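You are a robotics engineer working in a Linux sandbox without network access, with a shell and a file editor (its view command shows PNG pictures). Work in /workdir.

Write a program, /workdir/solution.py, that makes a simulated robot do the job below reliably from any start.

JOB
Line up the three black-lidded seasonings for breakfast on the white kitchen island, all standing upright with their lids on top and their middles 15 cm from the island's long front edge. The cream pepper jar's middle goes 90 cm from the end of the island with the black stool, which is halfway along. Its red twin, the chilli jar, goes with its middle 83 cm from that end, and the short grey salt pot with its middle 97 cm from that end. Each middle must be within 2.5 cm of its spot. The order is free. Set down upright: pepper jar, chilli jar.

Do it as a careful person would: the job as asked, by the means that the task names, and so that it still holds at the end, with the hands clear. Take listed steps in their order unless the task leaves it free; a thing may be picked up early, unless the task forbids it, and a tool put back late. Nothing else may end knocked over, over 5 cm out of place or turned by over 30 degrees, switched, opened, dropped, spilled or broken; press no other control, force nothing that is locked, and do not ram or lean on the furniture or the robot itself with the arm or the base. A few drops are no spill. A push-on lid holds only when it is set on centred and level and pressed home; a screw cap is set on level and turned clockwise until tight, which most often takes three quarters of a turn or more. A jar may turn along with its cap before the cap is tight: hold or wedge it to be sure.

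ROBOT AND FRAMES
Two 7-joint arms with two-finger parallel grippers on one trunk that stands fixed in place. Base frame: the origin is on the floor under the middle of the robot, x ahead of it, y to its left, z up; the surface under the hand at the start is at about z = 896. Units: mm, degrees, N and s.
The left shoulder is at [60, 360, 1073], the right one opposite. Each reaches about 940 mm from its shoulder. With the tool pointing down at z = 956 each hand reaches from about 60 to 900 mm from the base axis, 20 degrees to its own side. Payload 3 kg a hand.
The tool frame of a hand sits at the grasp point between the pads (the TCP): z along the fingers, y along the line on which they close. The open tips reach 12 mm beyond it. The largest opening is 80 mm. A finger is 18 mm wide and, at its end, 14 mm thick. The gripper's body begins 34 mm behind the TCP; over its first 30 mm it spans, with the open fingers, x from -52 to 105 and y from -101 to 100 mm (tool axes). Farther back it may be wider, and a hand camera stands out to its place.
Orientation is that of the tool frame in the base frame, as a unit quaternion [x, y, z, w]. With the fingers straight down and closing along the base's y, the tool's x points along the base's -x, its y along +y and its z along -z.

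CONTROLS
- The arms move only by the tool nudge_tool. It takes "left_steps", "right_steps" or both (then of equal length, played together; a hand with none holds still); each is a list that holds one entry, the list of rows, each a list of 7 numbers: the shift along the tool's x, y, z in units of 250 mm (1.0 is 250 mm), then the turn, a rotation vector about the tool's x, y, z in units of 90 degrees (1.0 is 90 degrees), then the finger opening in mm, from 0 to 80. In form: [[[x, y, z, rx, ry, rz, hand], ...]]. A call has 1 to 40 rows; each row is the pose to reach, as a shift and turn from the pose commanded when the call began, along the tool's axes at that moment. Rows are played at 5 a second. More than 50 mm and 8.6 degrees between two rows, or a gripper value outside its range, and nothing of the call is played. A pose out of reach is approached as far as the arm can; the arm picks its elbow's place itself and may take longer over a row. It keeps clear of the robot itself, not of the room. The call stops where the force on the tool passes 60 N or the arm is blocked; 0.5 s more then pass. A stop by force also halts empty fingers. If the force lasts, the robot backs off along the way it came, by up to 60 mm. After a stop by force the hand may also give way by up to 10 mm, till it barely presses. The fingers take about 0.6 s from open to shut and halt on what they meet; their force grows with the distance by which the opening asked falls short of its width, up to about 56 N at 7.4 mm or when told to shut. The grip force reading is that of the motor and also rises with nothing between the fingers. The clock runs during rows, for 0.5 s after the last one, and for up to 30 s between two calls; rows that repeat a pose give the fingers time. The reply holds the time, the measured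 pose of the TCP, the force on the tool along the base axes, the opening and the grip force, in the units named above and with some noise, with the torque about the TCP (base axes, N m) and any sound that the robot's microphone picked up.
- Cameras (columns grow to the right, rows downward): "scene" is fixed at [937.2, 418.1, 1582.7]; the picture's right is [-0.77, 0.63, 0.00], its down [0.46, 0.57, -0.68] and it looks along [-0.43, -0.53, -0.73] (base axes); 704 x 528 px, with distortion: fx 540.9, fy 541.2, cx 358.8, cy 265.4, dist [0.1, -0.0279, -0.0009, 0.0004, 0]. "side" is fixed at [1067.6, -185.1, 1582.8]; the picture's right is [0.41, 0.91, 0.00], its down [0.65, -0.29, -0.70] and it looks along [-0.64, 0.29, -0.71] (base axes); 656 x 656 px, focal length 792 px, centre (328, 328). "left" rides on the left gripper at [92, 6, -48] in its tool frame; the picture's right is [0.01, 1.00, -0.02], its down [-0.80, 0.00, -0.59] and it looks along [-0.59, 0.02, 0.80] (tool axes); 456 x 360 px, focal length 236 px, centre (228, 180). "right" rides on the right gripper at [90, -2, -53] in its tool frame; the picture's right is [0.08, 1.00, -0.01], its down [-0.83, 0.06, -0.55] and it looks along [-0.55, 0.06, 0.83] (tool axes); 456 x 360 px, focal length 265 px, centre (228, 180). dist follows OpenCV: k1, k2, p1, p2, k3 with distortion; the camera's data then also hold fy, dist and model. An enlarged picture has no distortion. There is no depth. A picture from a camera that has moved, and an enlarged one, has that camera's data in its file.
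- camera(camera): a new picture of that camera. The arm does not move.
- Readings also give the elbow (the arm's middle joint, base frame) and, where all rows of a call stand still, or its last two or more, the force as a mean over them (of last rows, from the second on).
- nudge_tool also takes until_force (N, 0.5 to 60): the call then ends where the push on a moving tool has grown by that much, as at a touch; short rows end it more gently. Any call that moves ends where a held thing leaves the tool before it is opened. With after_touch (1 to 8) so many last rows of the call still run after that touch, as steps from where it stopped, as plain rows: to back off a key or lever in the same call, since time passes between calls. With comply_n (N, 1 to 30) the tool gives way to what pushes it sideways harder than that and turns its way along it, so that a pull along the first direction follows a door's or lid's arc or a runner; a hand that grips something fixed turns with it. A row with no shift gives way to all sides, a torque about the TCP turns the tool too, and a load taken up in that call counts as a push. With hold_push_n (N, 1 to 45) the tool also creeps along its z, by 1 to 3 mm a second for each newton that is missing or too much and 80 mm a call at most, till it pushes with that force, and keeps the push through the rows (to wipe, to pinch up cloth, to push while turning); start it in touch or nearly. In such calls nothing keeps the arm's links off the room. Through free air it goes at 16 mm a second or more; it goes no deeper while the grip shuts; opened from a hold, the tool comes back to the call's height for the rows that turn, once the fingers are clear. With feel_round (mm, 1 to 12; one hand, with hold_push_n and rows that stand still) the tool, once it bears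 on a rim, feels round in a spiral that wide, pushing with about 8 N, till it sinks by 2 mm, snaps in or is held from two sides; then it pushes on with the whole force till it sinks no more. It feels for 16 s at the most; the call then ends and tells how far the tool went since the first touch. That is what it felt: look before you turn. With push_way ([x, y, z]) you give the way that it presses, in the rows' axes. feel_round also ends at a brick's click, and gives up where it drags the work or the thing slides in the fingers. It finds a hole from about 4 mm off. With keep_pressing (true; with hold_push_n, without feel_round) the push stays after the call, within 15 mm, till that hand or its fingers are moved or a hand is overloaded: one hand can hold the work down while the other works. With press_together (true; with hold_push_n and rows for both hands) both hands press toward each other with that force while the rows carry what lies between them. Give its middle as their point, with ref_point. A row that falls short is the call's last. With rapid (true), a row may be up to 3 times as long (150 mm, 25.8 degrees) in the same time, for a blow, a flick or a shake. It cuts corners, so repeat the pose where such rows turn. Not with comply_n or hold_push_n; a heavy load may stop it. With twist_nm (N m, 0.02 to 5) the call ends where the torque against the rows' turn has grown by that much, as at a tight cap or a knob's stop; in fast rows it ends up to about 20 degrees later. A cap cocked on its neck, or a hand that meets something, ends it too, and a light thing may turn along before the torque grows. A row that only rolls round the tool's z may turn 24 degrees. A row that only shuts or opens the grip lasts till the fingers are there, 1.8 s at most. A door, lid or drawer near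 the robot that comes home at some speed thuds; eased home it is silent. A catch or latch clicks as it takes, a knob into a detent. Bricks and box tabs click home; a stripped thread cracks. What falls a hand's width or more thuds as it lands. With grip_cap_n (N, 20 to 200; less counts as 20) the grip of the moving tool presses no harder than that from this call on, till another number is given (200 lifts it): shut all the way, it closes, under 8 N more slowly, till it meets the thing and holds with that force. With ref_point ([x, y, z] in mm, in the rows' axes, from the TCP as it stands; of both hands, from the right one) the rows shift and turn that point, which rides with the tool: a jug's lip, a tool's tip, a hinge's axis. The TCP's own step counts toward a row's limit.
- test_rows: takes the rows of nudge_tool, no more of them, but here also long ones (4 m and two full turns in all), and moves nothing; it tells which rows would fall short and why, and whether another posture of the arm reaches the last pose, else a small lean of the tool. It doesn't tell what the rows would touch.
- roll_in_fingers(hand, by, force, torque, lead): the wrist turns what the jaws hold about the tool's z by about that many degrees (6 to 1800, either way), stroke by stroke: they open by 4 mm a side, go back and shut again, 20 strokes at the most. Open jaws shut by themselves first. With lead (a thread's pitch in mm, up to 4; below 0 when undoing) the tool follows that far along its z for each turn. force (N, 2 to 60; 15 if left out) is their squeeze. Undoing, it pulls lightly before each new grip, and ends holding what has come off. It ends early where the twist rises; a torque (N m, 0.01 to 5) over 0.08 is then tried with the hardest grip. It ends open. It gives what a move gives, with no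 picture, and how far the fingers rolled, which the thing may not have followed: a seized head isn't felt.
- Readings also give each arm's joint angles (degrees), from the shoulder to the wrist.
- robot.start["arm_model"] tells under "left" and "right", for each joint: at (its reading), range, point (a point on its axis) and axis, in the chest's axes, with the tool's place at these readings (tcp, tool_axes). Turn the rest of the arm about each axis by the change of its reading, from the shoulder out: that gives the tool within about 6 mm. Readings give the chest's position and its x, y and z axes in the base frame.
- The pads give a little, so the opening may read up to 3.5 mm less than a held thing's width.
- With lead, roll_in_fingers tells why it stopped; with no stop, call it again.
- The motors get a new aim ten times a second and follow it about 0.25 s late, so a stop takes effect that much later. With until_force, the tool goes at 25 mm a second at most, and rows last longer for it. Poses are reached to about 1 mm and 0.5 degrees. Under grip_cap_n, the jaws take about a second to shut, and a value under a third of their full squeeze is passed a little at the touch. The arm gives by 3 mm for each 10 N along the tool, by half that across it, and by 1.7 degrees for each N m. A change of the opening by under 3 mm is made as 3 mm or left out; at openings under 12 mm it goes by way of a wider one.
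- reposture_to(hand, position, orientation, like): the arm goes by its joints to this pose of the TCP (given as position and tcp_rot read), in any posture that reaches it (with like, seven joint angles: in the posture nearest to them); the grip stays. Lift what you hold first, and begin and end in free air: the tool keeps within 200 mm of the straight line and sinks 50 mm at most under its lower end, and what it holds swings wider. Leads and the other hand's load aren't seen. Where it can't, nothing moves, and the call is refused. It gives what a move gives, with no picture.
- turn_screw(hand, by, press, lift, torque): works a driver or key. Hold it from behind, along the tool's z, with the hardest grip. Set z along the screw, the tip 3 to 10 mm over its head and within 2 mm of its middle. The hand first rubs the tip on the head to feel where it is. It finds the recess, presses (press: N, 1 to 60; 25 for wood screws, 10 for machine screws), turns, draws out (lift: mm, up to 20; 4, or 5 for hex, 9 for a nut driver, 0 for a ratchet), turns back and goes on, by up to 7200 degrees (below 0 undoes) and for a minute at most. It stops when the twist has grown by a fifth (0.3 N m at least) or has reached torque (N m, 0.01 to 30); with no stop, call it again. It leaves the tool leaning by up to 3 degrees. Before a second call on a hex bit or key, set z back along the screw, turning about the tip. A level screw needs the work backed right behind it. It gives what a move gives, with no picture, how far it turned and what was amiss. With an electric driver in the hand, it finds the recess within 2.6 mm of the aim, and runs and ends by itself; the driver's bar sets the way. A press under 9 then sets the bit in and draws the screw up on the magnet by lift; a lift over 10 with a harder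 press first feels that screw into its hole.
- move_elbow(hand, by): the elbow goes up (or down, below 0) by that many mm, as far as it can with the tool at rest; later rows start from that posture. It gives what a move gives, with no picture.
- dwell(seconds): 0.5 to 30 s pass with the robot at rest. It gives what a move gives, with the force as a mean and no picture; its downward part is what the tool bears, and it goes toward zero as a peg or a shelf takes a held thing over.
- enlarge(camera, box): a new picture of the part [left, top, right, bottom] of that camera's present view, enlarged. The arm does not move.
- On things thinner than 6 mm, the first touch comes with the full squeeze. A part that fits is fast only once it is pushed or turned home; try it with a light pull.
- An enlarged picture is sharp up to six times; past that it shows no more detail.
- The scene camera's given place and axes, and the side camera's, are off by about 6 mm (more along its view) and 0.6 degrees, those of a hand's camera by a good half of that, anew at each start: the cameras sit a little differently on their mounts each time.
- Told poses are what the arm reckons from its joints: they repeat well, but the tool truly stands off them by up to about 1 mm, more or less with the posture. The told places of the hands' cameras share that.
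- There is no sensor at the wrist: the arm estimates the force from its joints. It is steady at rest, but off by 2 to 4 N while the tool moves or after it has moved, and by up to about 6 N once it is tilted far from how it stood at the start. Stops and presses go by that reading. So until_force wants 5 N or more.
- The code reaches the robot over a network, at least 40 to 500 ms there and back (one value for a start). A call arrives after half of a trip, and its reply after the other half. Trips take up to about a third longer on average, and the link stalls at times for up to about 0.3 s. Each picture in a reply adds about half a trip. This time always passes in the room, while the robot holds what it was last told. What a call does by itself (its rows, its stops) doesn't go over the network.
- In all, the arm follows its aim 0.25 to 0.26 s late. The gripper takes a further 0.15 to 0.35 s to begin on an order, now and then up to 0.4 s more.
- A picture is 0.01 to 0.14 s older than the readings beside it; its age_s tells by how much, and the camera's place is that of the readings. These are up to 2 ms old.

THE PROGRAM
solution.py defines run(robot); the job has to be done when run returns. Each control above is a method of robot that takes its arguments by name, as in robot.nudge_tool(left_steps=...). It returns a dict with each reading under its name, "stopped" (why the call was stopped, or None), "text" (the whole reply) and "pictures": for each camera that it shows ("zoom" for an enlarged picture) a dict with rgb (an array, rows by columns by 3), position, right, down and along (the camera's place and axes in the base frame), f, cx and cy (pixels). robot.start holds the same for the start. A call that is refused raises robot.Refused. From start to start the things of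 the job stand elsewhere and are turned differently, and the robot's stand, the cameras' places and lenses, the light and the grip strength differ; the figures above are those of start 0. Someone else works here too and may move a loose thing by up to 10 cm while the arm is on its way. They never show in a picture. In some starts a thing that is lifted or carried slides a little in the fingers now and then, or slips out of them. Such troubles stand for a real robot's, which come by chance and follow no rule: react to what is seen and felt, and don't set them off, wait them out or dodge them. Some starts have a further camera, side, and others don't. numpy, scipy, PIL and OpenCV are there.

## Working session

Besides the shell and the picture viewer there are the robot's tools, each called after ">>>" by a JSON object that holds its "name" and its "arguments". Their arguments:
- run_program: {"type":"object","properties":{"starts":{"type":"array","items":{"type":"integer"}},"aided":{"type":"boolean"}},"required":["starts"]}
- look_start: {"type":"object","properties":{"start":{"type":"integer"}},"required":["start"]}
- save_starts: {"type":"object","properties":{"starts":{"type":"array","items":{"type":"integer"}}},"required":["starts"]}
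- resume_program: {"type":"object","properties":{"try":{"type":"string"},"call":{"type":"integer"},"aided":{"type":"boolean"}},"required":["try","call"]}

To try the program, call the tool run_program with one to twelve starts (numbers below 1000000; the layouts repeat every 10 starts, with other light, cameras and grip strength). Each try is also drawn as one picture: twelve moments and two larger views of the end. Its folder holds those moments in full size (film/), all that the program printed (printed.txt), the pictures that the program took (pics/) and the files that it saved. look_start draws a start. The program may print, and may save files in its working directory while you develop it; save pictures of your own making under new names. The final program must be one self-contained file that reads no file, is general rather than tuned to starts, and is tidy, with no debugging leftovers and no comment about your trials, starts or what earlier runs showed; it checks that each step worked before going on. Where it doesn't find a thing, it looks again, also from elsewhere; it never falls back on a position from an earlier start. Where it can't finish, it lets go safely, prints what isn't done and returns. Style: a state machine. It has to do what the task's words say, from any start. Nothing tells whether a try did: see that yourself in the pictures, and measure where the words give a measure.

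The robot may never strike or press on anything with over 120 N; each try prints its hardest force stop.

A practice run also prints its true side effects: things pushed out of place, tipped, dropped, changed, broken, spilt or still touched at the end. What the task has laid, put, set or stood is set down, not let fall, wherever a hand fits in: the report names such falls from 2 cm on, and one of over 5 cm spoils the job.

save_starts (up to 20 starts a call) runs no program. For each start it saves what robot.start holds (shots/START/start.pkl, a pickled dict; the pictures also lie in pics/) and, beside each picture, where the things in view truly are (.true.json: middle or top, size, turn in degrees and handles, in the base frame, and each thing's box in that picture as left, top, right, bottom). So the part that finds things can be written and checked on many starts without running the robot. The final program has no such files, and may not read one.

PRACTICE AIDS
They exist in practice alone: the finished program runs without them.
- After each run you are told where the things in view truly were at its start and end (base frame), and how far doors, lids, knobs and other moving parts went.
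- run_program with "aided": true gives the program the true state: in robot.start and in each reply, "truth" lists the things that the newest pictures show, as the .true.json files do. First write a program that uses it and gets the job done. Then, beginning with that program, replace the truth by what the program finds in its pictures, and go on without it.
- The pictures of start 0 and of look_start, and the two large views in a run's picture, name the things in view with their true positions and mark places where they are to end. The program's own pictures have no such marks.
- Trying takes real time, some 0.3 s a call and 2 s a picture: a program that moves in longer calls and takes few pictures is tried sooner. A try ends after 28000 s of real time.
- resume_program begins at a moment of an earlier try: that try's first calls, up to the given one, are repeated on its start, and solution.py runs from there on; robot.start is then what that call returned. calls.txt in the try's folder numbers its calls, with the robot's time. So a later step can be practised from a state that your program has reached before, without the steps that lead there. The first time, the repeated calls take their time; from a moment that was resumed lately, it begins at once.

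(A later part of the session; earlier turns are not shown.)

```bash
cd /workdir && cat src/30_map.py src/40_jars.py src/50_arm.py
```

```text
# ------------------------------------------------------------------- what stands on the island

CELL = 6.0
GRID_ORIGIN = np.array([360.0, -1020.0])
GRID = GRID_ORIGIN + CELL * np.moveaxis(np.mgrid[:140, :341], 0, -1)
LEVELS = np.arange(0.0, 300.0, CELL)


def grid_at(z):
    return np.dstack([GRID, np.full(GRID.shape[:2], z)])


def clutter_distance(view):
    """For each pixel, its distance from anything but bare worktop."""
    grey = view.colour.mean(axis=2)
    detail = cv2.GaussianBlur(grey, (0, 0), 0.6) - cv2.GaussianBlur(grey, (0, 0), 2.5)
    plain = (view.value > 0.55) & (view.tint < 0.11) & view.visible
    grain = max(0.011, 4.5 * np.median(abs(detail[plain]))) if plain.any() else 0.0
    halo = grown(detail < -0.08, 8)
    marked = without_specks(~plain | (detail < -grain) | ((detail > grain) & ~halo), 6)
    bare = without_specks(without_lines(~marked, 3), 1500)
    return cv2.distanceTransform(bare.astype(np.uint8), cv2.DIST_L2, 3)


def filled_columns(heights, island):
    """Points that fill the space under a height map."""
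    rows, columns, levels = np.nonzero((LEVELS <= heights[..., None]) & (heights[..., None] > 0))
    return np.c_[GRID[rows, columns], island.z + LEVELS[levels]]


def covered_by(view, points, spread):
    """The mask of the pixels that lie within so many pixels of the points' images."""
    pixels = view.project(points)[0]
    pixels = np.rint(pixels[view.at_pixels(view.value, pixels)[1]]).astype(int)
    mask = np.zeros_like(view.visible)
    mask[pixels[:, 1], pixels[:, 0]] = True
    return grown(mask, spread)


def before_worktop(view, points, island):
    """Which points have the mapped part of the worktop behind them in this view."""
    behind = meet_level(view.position, points - view.position, island.z)
    return (island.margin(behind) > 15) & (behind[:, 0] < GRID[-1, 0, 0])


def map_heights(views, island, jars):
    """The height of what stands on each cell of the grid, leaving out these jars.

    Space is empty where views see bare worktop through it. What is left counts if it is borne from
    below, or if several views show something there that nothing else explains: a clear glass's rim.
    """
    hulls = [jar.surface() for jar in jars]
    distances = [np.where(view.hidden_by(hulls, 5), np.nan, clutter_distance(view)) for view in views]
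    cells = np.argwhere(island.margin(grid_at(island.z)) > -40)
    heights, gap, floating = np.zeros(GRID.shape[:2]), np.zeros(len(cells)), {}
    for level in LEVELS[1:]:
        points = grid_at(island.z + level)[tuple(cells.T)]
        seen, bare = np.zeros((2, len(cells)))
        for view, distance in zip(views, distances):
            pixels, depth = view.project(points)
            reach, shown = view.at_pixels(distance, pixels)
            shown &= before_worktop(view, points, island) & ~np.isnan(reach)
            seen += shown
            bare += shown & (reach * depth / view.focal > 0.8 * CELL)
        gap = np.maximum(0, gap + (bare + 0.3) / (seen + 0.5) - 0.3)
        left = (seen >= 2) & (bare < 2) & (bare < 0.2 * seen)
        heights[tuple(cells[left & (gap < 1.5)].T)] = level
        floating[level] = cells[left & (gap >= 1.5)]

    borne = filled_columns(heights, island)
    unexplained = [(distance < 2) & ~covered_by(view, borne, 3) for view, distance in zip(views, distances)]
    for level, cells in floating.items():
        points = grid_at(island.z + level)[tuple(cells.T)]
        witnesses = sum(np.logical_and(*view.at_points(mask, points)) & before_worktop(view, points, island)
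                        for view, mask in zip(views, unexplained))
        np.maximum.at(heights, tuple(cells[witnesses >= 3].T), level)
    return heights


# ------------------------------------------------------------------------------ the seasonings

@dataclass(frozen=True, eq=False)
class Jar:
    """A seasoning: the middle of its lid's face, the direction from foot to lid, and its sizes."""
    top: np.ndarray
    axis: np.ndarray
    height: float
    lid_radius: float
    lid_depth: float

    @property
    def radius(self):
        return 1.11 * self.lid_radius

    @property
    def upright(self):
        return self.axis[2] > 0.9

    @property
    def middle(self):
        return self.below_top(self.height / 2)

    def below_top(self, distance):
        return self.top - distance * self.axis

    def distance_from(self, spot):
        return np.linalg.norm((self.middle - spot)[:2])

    def placed(self, spot, axis=UP):
        """This jar standing or lying with its middle over a spot on the worktop."""
        rise = self.height / 2 if abs(axis[2]) > 0.9 else self.radius
        return replace(self, top=spot + rise * UP + self.height / 2 * axis, axis=axis)

    def lid_rims(self):
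        return np.vstack([ring(self.below_top(down), self.axis, self.lid_radius, 32)
                          for down in (0, self.lid_depth)])

    def surface(self):
        return np.vstack([ring(self.below_top(down), self.axis, self.radius, 10)
                          for down in np.linspace(0, self.height, 3)] + [self.below_top(self.height)])

    def distance(self, points):
        offset = points - self.middle
        along = offset @ self.axis
        across = np.sqrt(abs(np.einsum("...i,...i", offset, offset) - along ** 2))
        beside, beyond = np.maximum(across - self.radius, 0), np.maximum(abs(along) - self.height / 2, 0)
        return np.sqrt(beside ** 2 + beyond ** 2)


# Rough shapes to start the search from; the true sizes are measured.
TALL_JAR = Jar(np.zeros(3), UP, 90.0, 20.5, 17.0)
SHORT_POT = Jar(np.zeros(3), UP, 40.0, 25.5, 11.0)
ROUGH_SHAPES = {"salt pot": SHORT_POT, "chilli jar": TALL_JAR, "pepper jar": TALL_JAR}


def blackness(view):
    return np.clip((0.62 - view.value) / 0.15, 0, 1) * (view.value * view.tint < 0.12)


def mean_over_views(views, images, points):
    """The mean of the images at each point, over the views that show it."""
    samples = [view.at_points(image, points) for view, image in zip(views, images)]
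    total = sum(values * shown for values, shown in samples)
    return total / np.maximum(sum(shown.astype(int) for _, shown in samples), min(2, len(views)))


def black_spots(views, island, level, radius):
    """Places at this level that are black from all sides, about as wide as a lid."""
    points = grid_at(island.z + level)
    black = mean_over_views(views, [blackness(view) for view in views], points) ** 2
    inner, outer = (disc(round(factor * radius / CELL)) for factor in (0.8, 1.7))
    core = cv2.filter2D(black, -1, inner / inner.sum())
    contrast = core - cv2.filter2D(black, -1, outer / outer.sum())
    peaks = (contrast == ndimage.maximum_filter(contrast, 7)) & (core > 0.45) & (contrast > 0.12)
    return points[peaks & (island.margin(points) > -30) & (island.depth(points) < 480)]


def lid_edges(view, jar, search):
    """Where the lid's outline is in a view, looking this far to either side of where it should be.

    Gives the rim points on the outline, the outward normals, the edge pixels, and which are clear.
    """
    pixels, depths = view.project(jar.lid_rims())
    indices = cv2.convexHull(pixels.astype(np.float32), returnPoints=False)[:, 0]
    outline, per_mm = pixels[indices], view.focal / depths.mean()
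    sides = unit(np.roll(outline, -1, axis=0) - outline)
    normals = unit(sides + np.roll(sides, 1, axis=0))[:, ::-1] * [1, -1]
    offsets = np.linspace(-1, 1, 41) * (search * per_mm + 1)
    probes = outline[:, None] + offsets[:, None] * normals[:, None]
    inside, outside = (cv2.remap(view.value, (probes + shift * normals[:, None]).astype(np.float32),
                                 None, cv2.INTER_LINEAR) for shift in (-1.5, 1.5))
    rise = (outside - inside) * (inside < 0.6)
    weight = np.maximum(rise - 0.8 * rise.max(axis=1, keepdims=True), 0) + 1e-9
    edges = outline + (weight @ offsets / weight.sum(axis=1))[:, None] * normals
    shown = view.at_pixels(view.value, probes)[1].all(axis=1) & (depths.min() > 30)
    return indices[shown], normals[shown], edges[shown], rise.max(axis=1)[shown] > 0.1


def fit_lid(views, jar, sizes_too=False):
    """Fit a jar to its lid's outlines. Gives the jar and the share of the outlines that agrees."""
    def varied(numbers):
        moved = replace(jar, top=jar.top + np.r_[numbers[:2], 0])
        if not jar.upright:
            return replace(moved, axis=heading(bearing(jar.axis) + 2 * numbers[2]))
        if not sizes_too:
            return moved
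        taller, wider, deeper = numbers[2:]
        return Jar(moved.top + taller * UP, UP, jar.height + taller,
                   jar.lid_radius + wider, jar.lid_depth + deeper)

    def misses(numbers):
        rims, parts = varied(numbers).lid_rims(), []
        for view, (indices, normals, edges, clear) in zip(views, found):
            pixels, depths = view.project(rims[indices])
            parts.append((((pixels - edges) * normals).sum(axis=1) * depths / view.focal)[clear])
        return np.concatenate(parts)

    unknowns = 3 if not jar.upright else 5 if sizes_too else 2
    for search in (9.0, 5.0, 3.0):
        found = [lid_edges(view, jar, search) for view in views]
        if sum(clear.sum() for *_, clear in found) < 10:
            return jar, 0.0
        fit = least_squares(misses, np.zeros(unknowns), loss="cauchy", f_scale=search / 4,
                            bounds=(-search, search))
        jar = varied(fit.x)
    return jar, (abs(fit.fun) < 2.0).sum() / sum(len(clear) for *_, clear in found)


def side_colours(views, jar, start, stop):
    """The colours that the views show on the jar's side, between two distances from its top."""
    outward = ring(np.zeros(3), jar.axis, 1.0, 24)
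    points = jar.below_top(np.linspace(start, stop, 6)[:, None, None]) + jar.lid_radius * outward
    samples = []
    for view in views:
        colours, shown = view.at_points(view.colour, points)
        samples.append(colours[shown & ((unit(view.position - points) * outward).sum(axis=2) > 0.3)])
    return np.vstack(samples)


def looks_like(name, views, jar):
    """Whether the jar has a black lid, and this seasoning's sizes and colour."""
    shape = ROUGH_SHAPES[name]
    if abs(jar.height - shape.height) > 16 or abs(jar.lid_radius / shape.lid_radius - 1) > 0.18:
        return False
    lid = side_colours(views, jar, 2, jar.lid_depth - 2)
    body = side_colours(views, jar, jar.lid_depth + 4, jar.lid_depth + 14)
    if len(lid) < 10 or len(body) < 10 or np.median(lid.max(axis=1)) > 0.45:
        return False
    is_red = np.mean(body[:, 0] > 1.5 * body[:, 1] + 0.03) > 0.35
    red, green, blue = np.median(body, axis=0)
    global DBG; DBG=np.round([np.median(lid.max(axis=1)),np.mean(body[:, 0] > 1.5 * body[:, 1] + 0.03),green,green/red,blue/red],2) #DEV
    if name == "chilli jar":
        return is_red
    return not is_red and green > 0.3 and abs(green / red - 1) < 0.15 and 0.55 < blue / red < 1.15


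def standing_fits(views, island, shape, sizes_too):
    """Fits of an upright jar of about this shape to each black spot at its lid's height."""
    spots = black_spots(views, island, shape.height - shape.lid_depth / 2, shape.lid_radius)
    return [fit_lid(views, shape.placed(np.r_[spot[:2], island.z]), sizes_too) for spot in spots]


def lying_fits(views, island, shape):
    """Fits of a jar on its side, wherever something solid lies behind a low black spot."""
    clutter = [clutter_distance(view) == 0 for view in views]
    fits = []
    for spot, angle in product(black_spots(views, island, shape.radius, shape.lid_depth), range(0, 360, 30)):
        axis = heading(angle)
        guess = replace(shape, top=spot + axis * shape.lid_depth / 2, axis=axis)
        core = guess.below_top(np.linspace(shape.lid_depth, shape.height - 5, 8)[:, None])
        if mean_over_views(views, clutter, core).mean() > 0.8:
            fits.append(fit_lid(views, guess))
    return fits


def best_fit(name, views, fits):
    good = [(share, jar) for jar, share in fits if share > 0.6 and looks_like(name, views, jar)]
    return max(good, key=lambda fit: fit[0])[1] if good else None


def find_jars(views, island, known):
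    """The seasonings that the views show, standing or lying, by name. Known ones keep their sizes."""
    found = {}
    for name, rough in ROUGH_SHAPES.items():
        shape = known.get(name, rough)
        jar = (best_fit(name, views, standing_fits(views, island, shape, name not in known))
               or best_fit(name, views, lying_fits(views, island, shape)))
        if jar:
            found[name] = jar
    return found


def confirm_jar(view, jar):
    """The jar as one close view shows it; None unless it is very near where it should be.

    A flat view or a broken outline gives no better place: then the lid only has to be there.
    """
    def black_share(trial):
        inside = ring(trial.below_top(trial.lid_depth / 2), trial.axis, 0.7 * trial.lid_radius, 16)
        black, shown = view.at_points(blackness(view), inside)
        return black[shown].mean() if shown.any() else 1.0

    fitted, share = fit_lid([view], jar)
    print('   confirm share %.2f black %.2f'%(share,black_share(fitted)),round(black_share(jar),2),np.round(fitted.top-jar.top,1)) #DEV
    if share < 0.75 or unit(view.position - jar.top)[2] < 0.4:
        return jar if black_share(jar) > 0.7 else None
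    return fitted if np.linalg.norm(fitted.top - jar.top) < 9 and black_share(fitted) > 0.4 else None


# ---------------------------------------------------------------------------------- the robot

# A pose is x, y, z of the TCP, then yaw, pitch and roll. With no turn the fingers point down and the
# camera is on the robot's side; pitch leans the fingers away from the camera, and keeps the jaws level.
FINGERS_DOWN = np.diag([-1.0, 1.0, -1.0])
LEFT_SHOULDER = np.array([60.0, 360.0, 1073.0])
WRIST_BEHIND, WRIST_ASIDE = 207.0, 88.0
ARM_STRETCH = (300.0, 706.0)
WRIST_TWIST = (-190.0, 100.0)
ACROSS_THE_MIDDLE = 280.0
LINK_RADIUS = 62.0
HIGH = 1300.0
ROWS_PER_CALL, TURN_PER_ROW = 20, 7.5


def block(xs, ys, zs):
    """Points that fill a box given by its three ranges."""
    ticks = [np.linspace(low, high, int(np.ceil((high - low) / 22)) + 1) for low, high in (xs, ys, zs)]
    return np.array(list(product(*ticks)))


HAND_BODY = np.vstack([
    block((-21, 21), (-101, 101), (-34, -34)),     # underside of the palm
    block((-28, -28), (-103, 103), (-66, -66)),    # its two long sides
    block((28, 28), (-103, 103), (-66, -66)),
    block((-22, 22), (-103, 103), (-104, -104)),   # its back
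    block((-54, -32), (-21, 21), (-78, -34)),      # block on the palm
    block((70, 114), (-21, 21), (-78, -35)),       # camera
    block((34, 56), (0, 0), (-70, -70)),           # camera's stalk
    block((-78, -34), (-78, -34), (-104, -104)),   # housing on the flange
])


def hand_points(opening):
    """Points on the hand, in the tool frame."""
    finger = np.vstack([block((-9, 9), (0, 14), (-8, 12)), block((-10, 10), (26, 26), (-22, -22))])
    finger[:, 1] += opening / 2
    return np.vstack([HAND_BODY, finger, finger * [1, -1, 1]])


def tool_axes(poses):
    return Rotation.from_euler("ZYX", poses[..., 3:] * [1, -1, 1], degrees=True).as_matrix() @ FINGERS_DOWN


def carried_by(poses, points):
    """Where points of the tool frame are at each of these poses."""
    return poses[..., None, :3] + points @ np.swapaxes(tool_axes(poses), -1, -2)


def other_side(side):
    return "right" if side == "left" else "left"


def for_side(side, left_pose):
    """A pose of the left hand, mirrored if it is for the right one."""
    sign = SIDES[side]
    return np.array(left_pose, float) * [1, sign, 1, sign, 1, sign]


def shifted(poses, shift):
    return np.concatenate([poses[..., :3] + shift, poses[..., 3:]], axis=-1)


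def backed_off(poses, distance):
    return shifted(poses, -distance * tool_axes(poses)[..., 2])


def shoulder(side):
    return LEFT_SHOULDER * [1, SIDES[side], 1]


def arm_posture(side, poses):
    """For each pose: centres of balls that cover wrist and forearm, the stretch, and the twist."""
    along = tool_axes(poses)[..., 2]
    behind = poses[..., :3] - WRIST_BEHIND * along
    homeward = (shoulder(side) - behind) * [1, 1, 0]
    wrist = behind + WRIST_ASIDE * unit(homeward - (homeward * along).sum(axis=-1, keepdims=True) * along)
    forearm = unit(shoulder(side) + 120 * UP - wrist)
    balls = [behind + 55 * along, behind, *(wrist + length * forearm for length in (0, 90, 180, 270))]
    reach = wrist - shoulder(side)
    return np.stack(balls, axis=-2), np.linalg.norm(reach, axis=-1), SIDES[side] * (poses[..., 3] - bearing(reach))


def arm_hulls(side, pose):
    """Sets of points whose convex hulls cover the hand and the forearm."""
    corners = 1.5 * LINK_RADIUS * np.array(list(product((-1, 1), repeat=3)))
    hand = carried_by(pose, hand_points(WIDE_OPEN))
    return [hand, *(centre + corners for centre in arm_posture(side, pose)[0])]


def steps_between(start, goal, length, angle):
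    change = goal - start
    return max(1, int(np.ceil(max(np.linalg.norm(change[:3]) / length, abs(change[3:]).sum() / angle))))


def subdivided(corners, length, angle):
    """The poses along straight moves through these corners, in steps no larger than given."""
    return np.vstack([np.linspace(start, goal, steps_between(start, goal, length, angle) + 1)[1:]
                      for start, goal in zip(corners, corners[1:])])


def paced(corners, row_length):
    """One pose for each row of a move through these corners, with a pause so that none is cut."""
    distinct = [goal for start, goal in zip(corners, corners[1:-1]) if np.linalg.norm(goal - start) > 1]
    return subdivided([corners[0], *np.repeat([*distinct, corners[-1]], 2, axis=0)], row_length, TURN_PER_ROW)


class Interrupted(Exception):
    """A move did not get where it should."""


class Hands:
    """Moves the two hands and reads their sensors."""

    def __init__(self, robot):
        self.robot = robot
        self.reading = robot.start
        self.opening = dict.fromkeys(SIDES, WIDE_OPEN)
        self.mounts = dict.fromkeys(SIDES, np.zeros(6))

    def frame(self, side):
        return (np.array(self.reading[f"{side}_position"], float),
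                Rotation.from_quat(self.reading[f"{side}_tcp_rot"]).as_matrix())

    def pose(self, side):
        position, axes = self.frame(side)
        yaw, pitch, roll = Rotation.from_matrix(axes @ FINGERS_DOWN).as_euler("ZYX", degrees=True)
        middle_yaw = bearing(position - shoulder(side)) + SIDES[side] * np.mean(WRIST_TWIST)
        return np.r_[position, middle_yaw + (yaw - middle_yaw + 180) % 360 - 180, -pitch, roll]

    def width(self, side):
        return self.reading[f"{side}_gripper_width"]

    def holds(self, side, jar):
        return self.opening[side] == 0 and 2 * jar.lid_radius - 5 < self.width(side) < 2 * jar.radius + 3 \
            and self.reading[f"{side}_finger_force"] > 10

    def look(self, side):
        picture = self.robot.camera(camera=side)["pictures"][side]
        view = View(side, picture, *self.frame(side), self.width(side))
        view.correct(self.mounts[side])
        return view

    def _steps(self, side, poses):
        position, axes = self.frame(side)
        turns = Rotation.from_matrix(axes.T @ tool_axes(poses)).as_rotvec(degrees=True)
        for before, turn in zip(turns, turns[1:]):
            # Rows are blended by their rotation vectors, so these must not flip at half a turn.
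            if np.linalg.norm(turn - before) > 180:
                turn -= 360 * unit(turn)
        rows = np.c_[(poses[:, :3] - position) @ axes / 250, turns / 90, np.full(len(poses), self.opening[side])]
        return {f"{side}_steps": [rows.tolist()]}

    def _play(self, paths, **options):
        """Play one row for each pose of the hands' equally long paths. Gives why it stopped, if it did."""
        for first in range(0, max(map(len, paths.values())), ROWS_PER_CALL):
            for side, poses in paths.items():
                options.update(self._steps(side, poses[first:first + ROWS_PER_CALL]))
            self.reading = self.robot.nudge_tool(**options)
            if self.reading["stopped"]:
                return self.reading["stopped"]
        return None

    def play(self, paths):
        """Play the hands' paths to their ends."""
        stopped = self._play(paths)
        short = any(np.linalg.norm(self.frame(side)[0] - poses[-1, :3]) > 12 for side, poses in paths.items())
        if stopped or short:
            raise Interrupted(stopped or "a hand fell short")

    def can_follow(self, side, corners):
        """Whether the arm would reach all these poses in turn."""
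        poses = subdivided([self.pose(side), *corners], np.inf, 60.0)[:40]
        try:
            return "would fall short" not in self.robot.test_rows(**self._steps(side, poses))["text"]
        except self.robot.Refused:
            return False

    def follow(self, side, corners, row_length=35.0):
        self.play({side: paced([self.pose(side), *corners], row_length)})

    def move_both(self, left_pose):
        """Move the left hand to a pose, and the right one to its mirror image."""
        ends = {side: (self.pose(side), for_side(side, left_pose)) for side in SIDES}
        count = max(steps_between(*pair, 40.0, TURN_PER_ROW) for pair in ends.values())
        self.play({side: np.vstack([np.linspace(start, goal, count + 1)[1:], goal])
                               for side, (start, goal) in ends.items()})

    def feel_towards(self, side, goal, force, row_length):
        """Move slowly towards a pose. Gives whether a touch ended the move."""
        path = subdivided([self.pose(side), goal], row_length, TURN_PER_ROW)
        return bool(self._play({side: path}, until_force=force))

    def set_opening(self, side, opening):
        self.opening[side] = opening
        self._play({side: np.tile(self.pose(side), (3, 1))})
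```

```bash
cd /workdir && cat src/60_plan.py
```

```text
# ---------------------------------------------------------------------------------- free space

TIGHT, ROOMY = 5.0, 28.0
FLAT = 12.0


class Scene:
    """The island with all that stands on it, except for the seasonings."""

    def __init__(self, island, heights, jars):
        self.island = island
        for jar in jars:
            heights = heights * (jar.distance(grid_at(jar.middle[2])) > 14)
        self.marks = filled_columns(heights, island)
        heights = heights * without_specks(heights > FLAT, 5)
        levels = np.arange(0, LEVELS[-1] + 80, CELL)
        empty = (levels > heights[..., None]) | (heights[..., None] == 0)
        self.field = ndimage.distance_transform_edt(empty, sampling=CELL).astype(np.float32)
        self.heights = heights #DEV

    def distance(self, points, jars):
        """How far points are from the mapped things and from these jars."""
        cells = np.rint((points - np.r_[GRID_ORIGIN, self.island.z]) / CELL).astype(np.int32)
        flat = np.ravel_multi_index(np.moveaxis(cells, -1, 0), self.field.shape, mode="clip")
        return np.min([self.field.ravel()[flat], *(jar.distance(points) for jar in jars)], axis=0)

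    def shows_change(self, view, hulls):
        """Whether a view shows something on the worktop's front that neither map nor hulls explain."""
        new = ~(covered_by(view, self.marks, 12) | view.hidden_by(hulls, 14) | grown(~view.visible, 6))
        strange = without_specks(((view.value < 0.38) | (view.tint > 0.35)) & new, 40)
        if view.position[2] > HIGH - 40:
            # Faint things count only from high up, where the hand's shadow is soft.
            strange |= without_lines((clutter_distance(view) == 0) & new, 5)
        rays = view.rays(np.argwhere(strange)[:, ::-1])
        points = meet_level(view.position, rays[rays[:, 2] < -0.5], self.island.z)
        points = points[(self.island.margin(points) > 20) & (self.island.depth(points) < 380)]
        area = ((view.project(points)[1] / view.focal) ** 2).sum()
        self.area=area #DEV
        if area>200: print('   change area',view.side,round(area)) #DEV
        return area > 800


@dataclass
class Space:
    """The room that one arm has among the mapped things and some jars; `body` rides on its tool."""
    scene: Scene
    side: str
    body: np.ndarray
    jars: tuple

    def room(self, poses):
        """For each pose, the free space round the arm and the body; below 0 if it can't be taken."""
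        if len(poses) > 500:
            return np.concatenate([self.room(half) for half in np.array_split(poses, 2)])
        island = self.scene.island
        points = carried_by(poses, self.body)
        balls, stretch, twist = arm_posture(self.side, poses)
        possible = ((ARM_STRETCH[0] < stretch) & (stretch < ARM_STRETCH[1])
                    & (WRIST_TWIST[0] < twist) & (twist < WRIST_TWIST[1])
                    & (SIDES[self.side] * poses[:, 1] > -ACROSS_THE_MIDDLE))
        room = np.inf
        for part, radius in ((points, 0), (balls, LINK_RADIUS)):
            room = np.minimum(room, self.scene.distance(part, self.jars).min(axis=1) - radius)
            too_low = (part[..., 2] < island.z + radius + 6) & (island.depth(part) > -radius - 12)
            possible &= ~too_low.any(axis=1)
        return np.where(possible, room, -1.0)

    def toll(self, poses, wanted):
        """What a mm of way costs at each pose: more where it has less room than wanted."""
        room = self.room(poses)
        return 1 + 40 * np.clip(1 - room / wanted, 0, 1) ** 2 + 1000 * (room < TIGHT)

    def empty_toll(self, poses):
        return self.toll(poses, 2 * ROOMY)

    def carrying_toll(self, poses):
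        """The toll for a carried jar, which is also kept well over the worktop."""
        near_edge = np.maximum(1 - self.scene.island.margin(poses[:, :3]) / 90, 0)
        return self.toll(poses, 1.3 * ROOMY) + 40 * near_edge ** 2

    def overhead_way(self, start, goal):
        """Corners of a way for the empty hand: straight if that is roomy, or else up and over."""
        def raised(pose, rise, back):
            return shifted(pose, [-back, 0, np.clip(HIGH - pose[2], 0, rise)])

        ways = [[start, raised(start, rise, back), raised(goal, rise, back), goal]
                for rise, back in product((0, 60, 120, 200, 300), (0, 60, 150))]
        return min(ways, key=lambda way: cost_of(way, self.empty_toll))

    def level_way(self, start, goal):
        """Corners of the cheapest way for a carried jar, on a lattice of places and yaws."""
        free, step, beyond = [0, 1, 3], np.array([16, 16, 15]), np.array([150, 100, 105])
        first = np.rint((start - goal)[free] / step).astype(int)
        limits = zip(np.minimum(first, 0) - beyond // step, np.maximum(first, 0) + beyond // step + 1)
        lattice = cKDTree(list(product(*(range(*limit) for limit in limits))))
        poses = np.tile(goal, (lattice.n, 1))
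        poses[:, free] += lattice.data * step

        links = lattice.query_pairs(1.8, output_type="ndarray").T
        costs = np.linalg.norm(poses[links[0]] - poses[links[1]], axis=1)
        costs *= self.carrying_toll(poses)[links].mean(axis=0)
        node, last = lattice.query([first, 0 * first])[1]
        _, onward = dijkstra(coo_matrix((costs, links), shape=(lattice.n, lattice.n)),
                             directed=False, indices=last, return_predecessors=True)
        way = [start, poses[node]]
        while node != last:
            node = onward[node]
            way.append(poses[node])
        return straightened(way, self.carrying_toll)


def cost_of(way, toll):
    poses = np.vstack([way[0], subdivided(way, 6.0, 3.0)])
    return np.linalg.norm(np.diff(poses, axis=0), axis=1) @ toll(poses[1:])


def straightened(way, toll):
    """The way without the corners that save next to nothing."""
    kept, index = [way[0]], 0
    costs = np.cumsum([0, *(cost_of(leg, toll) for leg in zip(way, way[1:]))])
    while index < len(way) - 1:
        index = next(end for end in range(len(way) - 1, index, -1)
                     if cost_of([way[index], way[end]], toll) < costs[end] - costs[index] + 15)
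        kept.append(way[index])
    return kept


# ------------------------------------------------------------------------------------ planning

GRIP_DEPTH, SHALLOW_GRIP_DEPTH = 13.0, 4.0
HOVER = 110.0
CARRY_HEIGHTS = (34.0, 48.0, 80.0, 130.0, 240.0)
PITCHES = (0, 10, 20, 30, 40, 50, -10, -20, -30, -40, -50, -70)
TRANSFER_TROUBLE = 25.0


def opening_for(jar):
    return min(WIDE_OPEN, 2 * jar.radius + 24)


def as_held(jar, pose):
    """The jar in the tool frame, once the pads have squared it."""
    axis = unit(jar.axis @ tool_axes(pose) * [1, 0, 1])
    return replace(jar, top=axis * ((jar.top - pose[:3]) @ jar.axis), axis=axis)


def in_base_frame(held, pose):
    axes = tool_axes(pose)
    return replace(held, top=pose[:3] + axes @ held.top, axis=axes @ held.axis)


def all_but(name, jars):
    return tuple(jar for other, jar in jars.items() if other != name)


def ways_to_hold(jar):
    """Each pose that holds a jar, its hold (depth from the top, pitch against the jar) and its drawback."""
    depths = {GRIP_DEPTH: 0, SHALLOW_GRIP_DEPTH: 8}
    if jar.upright:
        for depth, yaw, pitch in product(depths, range(-220, 221, 10), PITCHES):
            yield (*jar.below_top(depth), yaw, pitch, 0), (depth, pitch), depths[depth]
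        return
    depths.update({jar.height / 2: 0, jar.height - GRIP_DEPTH: 2, jar.height - SHALLOW_GRIP_DEPTH: 8})
    for depth, half_turns, skew, pitch in product(depths, range(-2, 3), (0, -25, 25), PITCHES):
        pose = (*jar.below_top(depth), bearing(jar.axis) + 180 * half_turns + skew, pitch, 0)
        yield pose, (depth, pitch - 90 if half_turns % 2 else pitch + 90), depths[depth] + 0.8 * abs(skew)


@dataclass
class Transfer:
    """One pick and place: the jar as it is to end, the hand, its depth of grip and its two poses."""
    name: str
    target: Jar
    side: str
    depth: float
    pick: np.ndarray
    place: np.ndarray
    merit: float
    way: list = None

    @property
    def trouble(self):
        return TRANSFER_TROUBLE + min(max(ROOMY + 12 - self.merit, 0) ** 2 / 20, 300)


class Planner:
    """Chooses the next transfer. `awkward` lists for each hand the poses that have failed."""

    def __init__(self, scene, spots, awkward):
        self.scene, self.spots, self.awkward = scene, spots, awkward
        self.grips = cache(self._grips)
        self.goals = {}

    def misplaced(self, jars):
        return [name for name, jar in jars.items()
                if not jar.upright or jar.distance_from(self.spots[name]) > WELL_PLACED]

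    def goal(self, name, jar):
        return self.goals.setdefault(name, jar.placed(self.spots[name]))

    def effort(self, side, poses):
        """How unwelcome poses are: leaning, twisted, stretched, or like one that has failed."""
        _, stretch, twist = arm_posture(side, poses)
        lean = abs(poses[:, 4] - 4)
        failures = sum(np.linalg.norm(poses - failed, axis=1) < 40 for failed in self.awkward[side])
        return (0.05 * lean + 0.002 * lean ** 2 + 0.0002 * twist ** 2
                + 0.001 * np.maximum(stretch - 640, 0) ** 2 + 15 * failures)

    def _grips(self, side, jar, others):
        """For each hold, the poses that can be reached and left, with their room and their effort."""
        poses, holds, drawbacks = map(np.array, zip(*ways_to_hold(jar)))
        space = Space(self.scene, side, hand_points(opening_for(jar)), others)
        room = np.where(jar.distance(carried_by(poses, HAND_BODY)).min(axis=1) > 2, np.inf, -1)
        for stage in (*np.linspace(poses, backed_off(poses, HOVER), 5), shifted(poses, CARRY_HEIGHTS[1] * UP)):
            usable = room >= TIGHT
            if usable.any():
                room[usable] = np.minimum(room[usable], space.room(stage[usable]))
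        effort = drawbacks + self.effort(side, poses) - 0.1 * np.minimum(room, 2 * ROOMY)
        grips = {}
        for hold in np.unique(holds[room >= TIGHT], axis=0):
            alike = (holds == hold).all(axis=1) & (room >= TIGHT)
            grips[tuple(hold)] = poses[alike], room[alike], effort[alike]
        return grips

    def transfers(self, name, target, jars):
        """The best transfer of a jar to a target for each hand and hold, best first."""
        transfers = []
        for side in SIDES:
            here, there = (self.grips(side, jar, all_but(name, jars)) for jar in (jars[name], target))
            for hold in sorted(here.keys() & there.keys()):
                (picks, places), rooms, efforts = zip(here[hold], there[hold])
                merit = (np.minimum(np.minimum.outer(*rooms), ROOMY) - np.add.outer(*efforts)
                         - 0.0003 * np.subtract.outer(picks[:, 3], places[:, 3]) ** 2)
                pick, place = np.unravel_index(merit.argmax(), merit.shape)
                transfers.append(Transfer(name, target, side, hold[0], picks[pick], places[place], merit.max()))
        return sorted(transfers, key=lambda transfer: -transfer.merit)

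    def jars_in_the_way(self, name, jars):
        """How many other jars would have to go before this one can be gripped at all."""
        others = all_but(name, jars)
        for count in range(len(others)):
            if any(self.grips(side, jars[name], left)
                   for side, left in product(SIDES, combinations(others, len(others) - count))):
                return count
        return len(others)

    def trouble_ahead(self, jars):
        """How hard it is to take the misplaced jars straight to their spots, in the best order."""
        def trouble(order):
            standing, total = dict(jars), 0.0
            for name in order:
                goal = self.goal(name, jars[name])
                transfers = self.transfers(name, goal, standing)
                if transfers:
                    total += transfers[0].trouble
                    standing[name] = goal
                else:
                    total += 500 * (1 + self.jars_in_the_way(name, standing))
            return total
        return min(map(trouble, permutations(self.misplaced(jars))))

    def parking_places(self, name, jars):
        """Ways to put a jar down for a while, at free places away from the other jars' spots."""
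        island, jar = self.scene.island, jars[name]
        middle = self.spots["pepper jar"] @ island.leftward
        places = np.array([island.point(depth, middle + along)
                           for depth in (70, 140, 210) for along in range(-480, 481, 60)])
        goals = tuple(self.goal(other, jars[other]) for other in jars if other != name)
        room = self.scene.distance(places, all_but(name, jars) + goals)
        merit = np.minimum(room, 150) - 0.2 * np.linalg.norm(places - jar.middle, axis=1)
        chosen = []
        for index in np.argsort(-merit):
            if room[index] > 60 and all(np.linalg.norm(places[index] - place) > 100 for place in chosen):
                chosen.append(places[index])
        axes = [UP] if jar.upright else [UP, island.leftward, -island.leftward, -island.inward]
        return [jar.placed(place, axis) for place, axis in product(chosen[:5], axes)]

    def ranked_moves(self, jars):
        """Lists of transfers for each move that brings the job nearer its end, best move first."""
        def rated(moves):
            for name, target in moves:
                transfers = self.transfers(name, target, jars)
                ahead = self.trouble_ahead({**jars, name: target}) if transfers else np.inf
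                if ahead < now - 10:
                    yield transfers[0].trouble + ahead, transfers

        misplaced, now = self.misplaced(jars), self.trouble_ahead(jars)
        moves = [(name, self.goal(name, jars[name])) for name in misplaced]
        if now > TRANSFER_TROUBLE * (len(misplaced) + 1.3) or not all(jar.upright for jar in jars.values()):
            moves += [(name, target) for name in jars for target in self.parking_places(name, jars)]
        return [transfers for _, transfers in sorted(rated(moves), key=lambda move: move[0])]

    def next_transfer(self, jars):
        """A good transfer whose way keeps the carried jar as low as can be.

        If none has a way, gives None and notes their poses as awkward, so that others come up next time.
        """
        options = [transfer for transfers in self.ranked_moves(jars)[:8] for transfer in transfers[:3]
                   if transfer.merit > transfers[0].merit - 8]
        for lift, transfer in product(CARRY_HEIGHTS, options):
            way = self.carrying_way(transfer, jars, lift)
            if way:
                return replace(transfer, way=way)
        for transfer in options:
            self.awkward[transfer.side] += [transfer.pick, transfer.place]
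        return None

    def carrying_way(self, transfer, jars, lift):
        """Corners of a way from above the pick to above the place, where a lying jar is stood up."""
        def clear_by(height, pose):
            lowest = in_base_frame(held, pose).surface()[:, 2].min()
            return shifted(pose, (self.scene.island.z + height - lowest) * UP)

        held = as_held(jars[transfer.name], transfer.pick)
        body = np.vstack([hand_points(2 * held.lid_radius), held.surface()])
        space = Space(self.scene, transfer.side, body, all_but(transfer.name, jars))
        arrival = np.r_[transfer.place[:4], transfer.pick[4:]]
        way = [clear_by(CARRY_HEIGHTS[0], transfer.pick),
               *space.level_way(clear_by(lift, transfer.pick), clear_by(lift, arrival)),
               *(clear_by(CARRY_HEIGHTS[0], pose) for pose in np.linspace(arrival, transfer.place, 4))]
        poses = subdivided(way, 6.0, 3.0)
        room = space.room(poses)
        print('   way',transfer.name,transfer.side,lift,len(way)-5,np.round([room[0],room.min(),room[-1]])) #DEV
        # A jar that starts out close to something only has to get away from it.
        under_way = np.linalg.norm(poses - way[0], axis=1) > 25
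        return way if (room[under_way] >= np.clip(room[[0, -1]].min() - 3, TIGHT, 2 * TIGHT)).all() else None
```

```bash
cd /workdir && cat src/70_job.py dev/harness.py dev/load.py
```

```text
# --------------------------------------------------------------------------- the state machine

# Poses of the left hand, high above all that stands on the island; the right hand mirrors them.
SURVEY_POSES = np.array([(x, y, HIGH, *turn) for x, y, *turn in (
    (540, 200, 0, -10, 0), (540, 480, 0, -10, 0), (540, 720, 25, 0, 0), (650, 680, 90, 0, -15),
    (780, 440, 90, 0, -28), (720, 280, 90, -10, -15), (690, 180, 45, 0, -14), (700, 600, -90, -10, 15),
    (720, 380, -90, 0, 15), (780, 260, -120, -14, 24), (770, 520, -160, -25, 4), (770, 180, -180, -25, 0))])
LOOK_POSES = np.array([(x, y, HIGH, *turn) for x, y, *turn in (
    (540, 480, 0, -10, 0), (710, 430, -70, 0, 15), (690, 180, 20, 6, -8), (540, 200, 0, -10, 0))])
REST_POSE = (470, 500, HIGH, -55, 10, 0)
SURVEY_SHIFTS = ((0, 0, 0), (-45, 50, -10), (-90, 20, 25))

MAX_SURVEYS, MAX_PLANS, MAX_GRASPS, MAX_ALARMS, MAX_MISHAPS = 10, 50, 18, 4, 16


class State(Enum):
    SURVEY = auto()
    LOOK = auto()
    CHOOSE = auto()
    APPROACH = auto()
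    GRASP = auto()
    CARRY = auto()
    TURN_BACK = auto()
    SET_DOWN = auto()
    RELEASE = auto()
    RECOVER = auto()
    GIVE_UP = auto()
    DONE = auto()


class Job:
    """Each state is the method of its name, which returns the next state."""

    def __init__(self, robot):
        self.hands = Hands(robot)
        self.failures = (Interrupted, robot.Refused)
        self.island = self.spots = self.scene = None
        self.jars = {}          # the seasonings, where they were last seen
        self.shapes = {}        # the same, kept for their sizes when they are out of sight
        self.checked = False    # whether nothing has been touched since the last look from above
        self.outdated = False   # whether a view has shown something that the map doesn't hold
        self.transfer = None
        self.held = None        # the jar in the hand, in the tool frame
        self.trail = []         # the poses through which it has been carried
        self.awkward = {side: [] for side in SIDES}
        self.surveys = self.searches = self.plans = self.grasps = self.alarms = self.mishaps = 0

    def run(self):
        state = State.SURVEY
        while state is not State.DONE:
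            print('STATE',state.name,self.hands.reading['t']) #DEV
            try:
                state = getattr(self, state.name.lower())()
            except self.failures as failure:
                print(f"{state.name} was interrupted: {failure}")
                self.mishaps += 1
                if state is State.GIVE_UP:
                    break
                state = State.RECOVER if self.mishaps < MAX_MISHAPS else State.GIVE_UP
        self.report()

    # The states.

    def survey(self):
        """Look over the whole island: its edges, the stool, the seasonings and all else on it."""
        if self.surveys == MAX_SURVEYS:
            return State.GIVE_UP
        shift = SURVEY_SHIFTS[self.surveys % len(SURVEY_SHIFTS)]
        self.surveys += 1
        views = self.views_from(shifted(SURVEY_POSES, shift))
        if not (self.spots or self.measure_spots(views)) or not self.update_jars(views):
            return State.SURVEY
        jars = self.jars.values()
        self.scene = Scene(self.island, map_heights(views, self.island, jars), jars)
        self.outdated = False
        return State.CHOOSE

    def look(self):
        """Find the seasonings anew from above, and check that nothing else has changed."""
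        views = self.views_from(LOOK_POSES)
        if not self.update_jars(views):
            return State.SURVEY
        self.compare_with_map(views)
        return State.CHOOSE

    def choose(self):
        """End once the seasonings are seen in place; otherwise plan the next transfer."""
        planner = Planner(self.scene, self.spots, self.awkward)
        if not planner.misplaced(self.jars):
            return State.DONE if self.checked else State.LOOK
        if self.plans == MAX_PLANS or self.grasps == MAX_GRASPS:
            return State.GIVE_UP
        if self.outdated:
            return State.SURVEY
        self.plans += 1
        self.transfer = planner.next_transfer(self.jars)
        if self.transfer is None:
            print("No clear way to move a seasoning: looking again.")
            return State.SURVEY
        t=self.transfer; print('   plan',t.name,t.side,t.pick[:5].astype(int),t.place[:5].astype(int),round(t.merit,1)) #DEV
        return State.APPROACH

    def approach(self):
        """Take the other hand out of the way and, if the arm can do the transfer, this one above the jar."""
        transfer, side = self.transfer, self.transfer.side
        self.rest(other_side(side))
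        way = self.way_to(side, backed_off(transfer.pick, HOVER))
        onward = [*transfer.way, transfer.place, backed_off(transfer.place, HOVER)]
        for pose, corners in ((transfer.pick, []), (transfer.place, onward)):
            if not self.hands.can_follow(side, [*way, transfer.pick, *corners]):
                self.awkward[side].append(pose)
                return State.CHOOSE
        self.checked = False
        self.hands.follow(side, way)
        self.open_hand(side, transfer.target)
        return State.GRASP

    def grasp(self):
        """Go down round the lid in stages, finding it anew before each, and shut the fingers."""
        transfer, name, side = self.transfer, self.transfer.name, self.transfer.side
        self.grasps += 1
        for distance in (42.0, 0.0):
            view = self.hands.look(side)
            jar = confirm_jar(view, self.jars[name])
            if jar:
                self.compare_with_map([view])
            if jar is None or self.outdated:
                self.fail_grasp(f"the {name} or something near it is not as last seen")
            self.jars[name] = jar
            transfer.pick = np.r_[jar.below_top(transfer.depth), transfer.pick[3:]]
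            if self.hands.feel_towards(side, backed_off(transfer.pick, distance), 10, 5.0):
                self.fail_grasp(f"the hand touched something on its way to the {name}")
        self.hands.set_opening(side, 0)
        if not self.hands.holds(side, self.jars[name]):
            self.fail_grasp(f"the fingers did not shut on the {name}")
        transfer.pick = self.hands.pose(side)
        self.held, self.trail = as_held(self.jars[name], transfer.pick), []
        return State.CARRY

    def carry(self):
        """Lift the jar and carry it slowly in short legs, checking the grip and the way after each."""
        side, way = self.transfer.side, self.transfer.way
        path = paced(way, 12.0)
        for leg in (paced([self.transfer.pick, way[0]], 8.0), *np.array_split(path, len(path) // 16 + 1)):
            self.hands.play({side: leg})
            self.trail.extend(leg if self.trail else leg[-1:])
            self.check_hold()
            self.compare_with_map([self.hands.look(each) for each in SIDES])
            if self.outdated:
                return State.TURN_BACK
        return State.SET_DOWN

    def turn_back(self):
        """Take the held jar back along its way, to where it was picked up."""
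        trail, self.trail = self.trail, []
        self.transfer.place = self.transfer.pick
        if trail:
            side = self.transfer.side
            self.hands.play({side: subdivided([self.hands.pose(side), *trail[::-1]], 15.0, TURN_PER_ROW)})
        return State.SET_DOWN

    def set_down(self):
        """Lower the jar till it is felt to stand: at the worktop's height, or twice at the same one."""
        side, place = self.transfer.side, self.transfer.place
        previous = np.inf
        for _ in range(6):
            pose = self.hands.pose(side)
            touched = self.hands.feel_towards(side, shifted(pose, (place[2] - 10 - pose[2]) * UP), 6, 2.0)
            self.check_hold()
            above = self.hands.pose(side)[2] - place[2]
            print('   touch',touched,round(above,1)) #DEV
            if touched and (above < 3 or previous - above < 1.5):
                return State.RELEASE
            previous = above
        raise Interrupted(f"the {self.transfer.name} was not felt to stand")

    def release(self):
        """Open, draw the hand back, and see that the jar stays where it was put."""
        name, side = self.transfer.name, self.transfer.side
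        put = self.jars[name]
        put = put.placed(np.r_[put.middle[:2], self.island.z], UP if put.upright else heading(bearing(put.axis)))
        self.open_hand(side, put)
        self.hands.follow(side, [backed_off(self.hands.pose(side), HOVER)], 14.0)
        seen = confirm_jar(self.hands.look(side), put)
        self.jars[name] = seen or put
        return State.CHOOSE if seen else State.LOOK

    def recover(self):
        """After a mishap: take back what is still held, or else free the hand and look again."""
        self.checked = False
        if self.held and self.hands.holds(self.transfer.side, self.held):
            return State.TURN_BACK
        self.let_go()
        return State.LOOK if self.scene else State.SURVEY

    def give_up(self):
        """Set down what is held, and take both hands clear."""
        if self.held:
            with suppress(*self.failures):
                self.set_down()
        self.let_go()
        for side in SIDES:
            self.rest(side)
        return State.DONE

    # What the states share.

    def fail_grasp(self, reason):
        self.awkward[self.transfer.side].append(self.transfer.pick)
        raise Interrupted(reason)

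    def check_hold(self):
        name, side = self.transfer.name, self.transfer.side
        if not self.hands.holds(side, self.held):
            raise Interrupted(f"the {name} left the fingers")
        self.jars[name] = in_base_frame(self.held, self.hands.pose(side))

    def open_hand(self, side, jar):
        for _ in range(3):
            self.hands.set_opening(side, opening_for(jar))
            if self.hands.width(side) > opening_for(jar) - 5:
                self.held = None
                return
        raise Interrupted("the fingers did not open")

    def let_go(self):
        """Open the working hand and, if it is down among the things, draw it back along its fingers."""
        if self.transfer:
            side = self.transfer.side
            self.open_hand(side, self.transfer.target)
            pose = self.hands.pose(side)
            if pose[2] < self.island.z + 140:
                self.hands.follow(side, [backed_off(pose, 70.0)], 12.0)

    def way_to(self, side, goal):
        """Corners of a way for an empty hand: over what is mapped, or high up while nothing is."""
        start = self.hands.pose(side)
        if not self.scene:
            return [shifted(start, np.clip(HIGH - 50 - start[2], 0, 120) * UP), goal]
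        space = Space(self.scene, side, hand_points(self.hands.width(side)), tuple(self.jars.values()))
        w=space.overhead_way(start, goal); print('   travel',side,round(w[1][2]-w[0][2]),round(w[2][2]-w[3][2]),round(space.room(subdivided(w,6,3)).min())) #DEV
        return space.overhead_way(start, goal)[1:]

    def rest(self, side):
        goal = for_side(side, REST_POSE)
        if np.linalg.norm(goal - self.hands.pose(side)) > 5:
            self.hands.follow(side, self.way_to(side, goal))

    def views_from(self, left_poses):
        """Raise the hands, and take both hands' pictures from each of these poses."""
        for side in SIDES:
            if self.hands.pose(side)[2] < HIGH - 40:
                self.hands.follow(side, self.way_to(side, for_side(side, left_poses[0])))
        views = []
        for pose in left_poses:
            self.hands.move_both(pose)
            views += [self.hands.look(side) for side in SIDES]
        return views

    def measure_spots(self, views):
        """Calibrate the cameras, then work out the three spots from the island and the stool."""
        self.hands.mounts = calibrate_mounts(views)
        for view in views:
            view.correct(self.hands.mounts[view.side])
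        self.island = measure_island(views)
        stool = self.island and find_stool_end(views, self.island)
        if not stool:
            print("The island's edges or the stool were not found.")
            return False
        self.spots = {name: self.island.point(FROM_FRONT_EDGE, self.island.ends[stool] - SIDES[stool] * distance)
                      for name, distance in FROM_STOOL_END.items()}
        return True

    def update_jars(self, views):
        """Find the seasonings. False while one is missing that is still worth another search."""
        self.jars = find_jars(views, self.island, self.shapes)
        self.shapes.update(self.jars)
        self.checked = True
        missing = FROM_STOOL_END.keys() - self.jars.keys()
        self.searches = self.searches + 1 if missing else 0
        if missing:
            print("Not found:", ", ".join(sorted(missing)))
        return not missing or self.searches > len(SURVEY_SHIFTS)

    def compare_with_map(self, views):
        """Mark the map as outdated if a view shows that something on the worktop has been moved."""
        def shows_change(view):
            side = other_side(view.side)
            pose = self.hands.pose(side)
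            other_arm = arm_hulls(side, pose) if pose[2] < HIGH - 40 else []
            return self.scene.shows_change(view, other_arm + [jar.surface() for jar in self.jars.values()])

        if self.alarms < MAX_ALARMS and any(map(shows_change, views)):
            print("Something on the worktop seems to have been moved.")
            self.alarms += 1
            self.outdated = True

    def report(self):
        for name in FROM_STOOL_END:
            if name not in self.jars:
                print(f"NOT DONE: the {name} or its spot was not found.")
                continue
            jar = self.jars[name]
            off = jar.distance_from(self.spots[name])
            verdict = "NOT DONE" if not jar.upright or off > TOLERANCE else "Done" if self.checked else "Unchecked"
            print(f"{verdict}: the {name} {'stands' if jar.upright else 'lies'} {off:.0f} mm from its spot.")


def run(robot):
    Job(robot).run()

# ---- development harness
import sys as _sys, pickle as _pk, time as _time
class _Spy:
    def __init__(s,r): s.r=r; s.start=r.start; s.Refused=r.Refused; s.last=r.start; s.log=[]; s.truth={}; s.n=0; s.tr(r.start)
    def tr(s,r):
        for t in r.get('truth',[]):
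            o=s.truth.get(t['name'])
            if o and t['name'] not in('egg','coffee capsule') and 'tilt' in t and 'tilt' in o and (np.linalg.norm(np.array(o['centre'])-t['centre'])>3 or abs(o['tilt']-t['tilt'])>3):
                held=s.job.held and s.job.transfer.name in t['name']
                if not held or abs(o['tilt']-t['tilt'])>3: print('   TRUTH moved',t['name'],o['centre'],t['centre'],t['tilt'],'held' if held else '','call',s.n)
            s.truth[t['name']]=t
    def nudge_tool(s,**k):
        s.n+=1; s.last=r=s.r.nudge_tool(**k)
        extra=[l for l in r['text'].split('\n') if not l.startswith(('left','right','chest','t:')) and 'as was asked' not in l]
        if extra: print('   call',s.n,extra)
        s.tr(r); return r
    def test_rows(s,**k):
        s.n+=1; r=s.r.test_rows(**k)
        if 'short' in r['text']: print('   test',r['text'])
        return r
    def camera(s,camera):
        s.n+=1; r=s.r.camera(camera=camera); s.tr(r)
        s.log.append(dict(tag=s.n,cam=camera,pic=r['pictures'][camera],read={k:v for k,v in s.last.items() if k not in('pictures','truth')},truth=dict(s.truth))); return r
    def __getattr__(s,n): return getattr(s.r,n)
def _prelude(job,spy): pass
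#PRELUDE
def run(robot):
    _sys.stdout=open('out.txt','w',buffering=1); np.set_printoptions(suppress=True,linewidth=200)
    spy=_Spy(robot); spy.job=job=Job(spy); t0=_time.time()
    try:
        job=_prelude(job,spy) or job; spy.job=job
        job.run()
    finally:
        print('real',round(_time.time()-t0),'cpu',round(_time.process_time()),'spots',job.spots and np.round(list(job.spots.values()),1).tolist())
        _pk.dump(spy.log,open('log.pkl','wb'))
        if job.scene: _pk.dump(dict(heights=job.scene.heights,island=job.island.__dict__,mounts=job.hands.mounts,jars={n:j.__dict__ for n,j in job.jars.items()}),open('state.pkl','wb'))
import pickle,glob,sys,time,os,numpy as np,cv2
sys.path.insert(0,'/workdir/dev')
from mont import mont
src=''.join(open(f).read() for f in sorted(glob.glob('/workdir/src/*.py')))
open('/workdir/dev/sol.py','w').write(src)
from sol import *
import sol
ALL=sorted(int(os.path.basename(f)[:-4]) for f in glob.glob('/workdir/data/*.pkl'))
def mk(l):
    r=l['read'];c=l['cam']
    v=View(c,l['pic'],np.array(r[c+'_position']),Rotation.from_quat(r[c+'_tcp_rot']).as_matrix(),r[c+'_gripper_width']); v.tag=l['tag']; v.truth=l.get('truth'); return v
def load(s,n=24,recal=False):
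    L=pickle.load(open(f'/workdir/data/{s}.pkl','rb')); V=[mk(l) for l in L[:n]]
    f=f'/workdir/data/{s}.cal'
    if recal or not os.path.exists(f):
        m=calibrate_mounts(V[:24])
        for v in V: v.correct(m[v.side])
        pickle.dump((m,measure_island(V[:24]).__dict__),open(f,'wb'))
    m,isl=pickle.load(open(f,'rb'))
    for v in V: v.correct(m[v.side])
    return V,Island(**isl),L[23]['truth']
```

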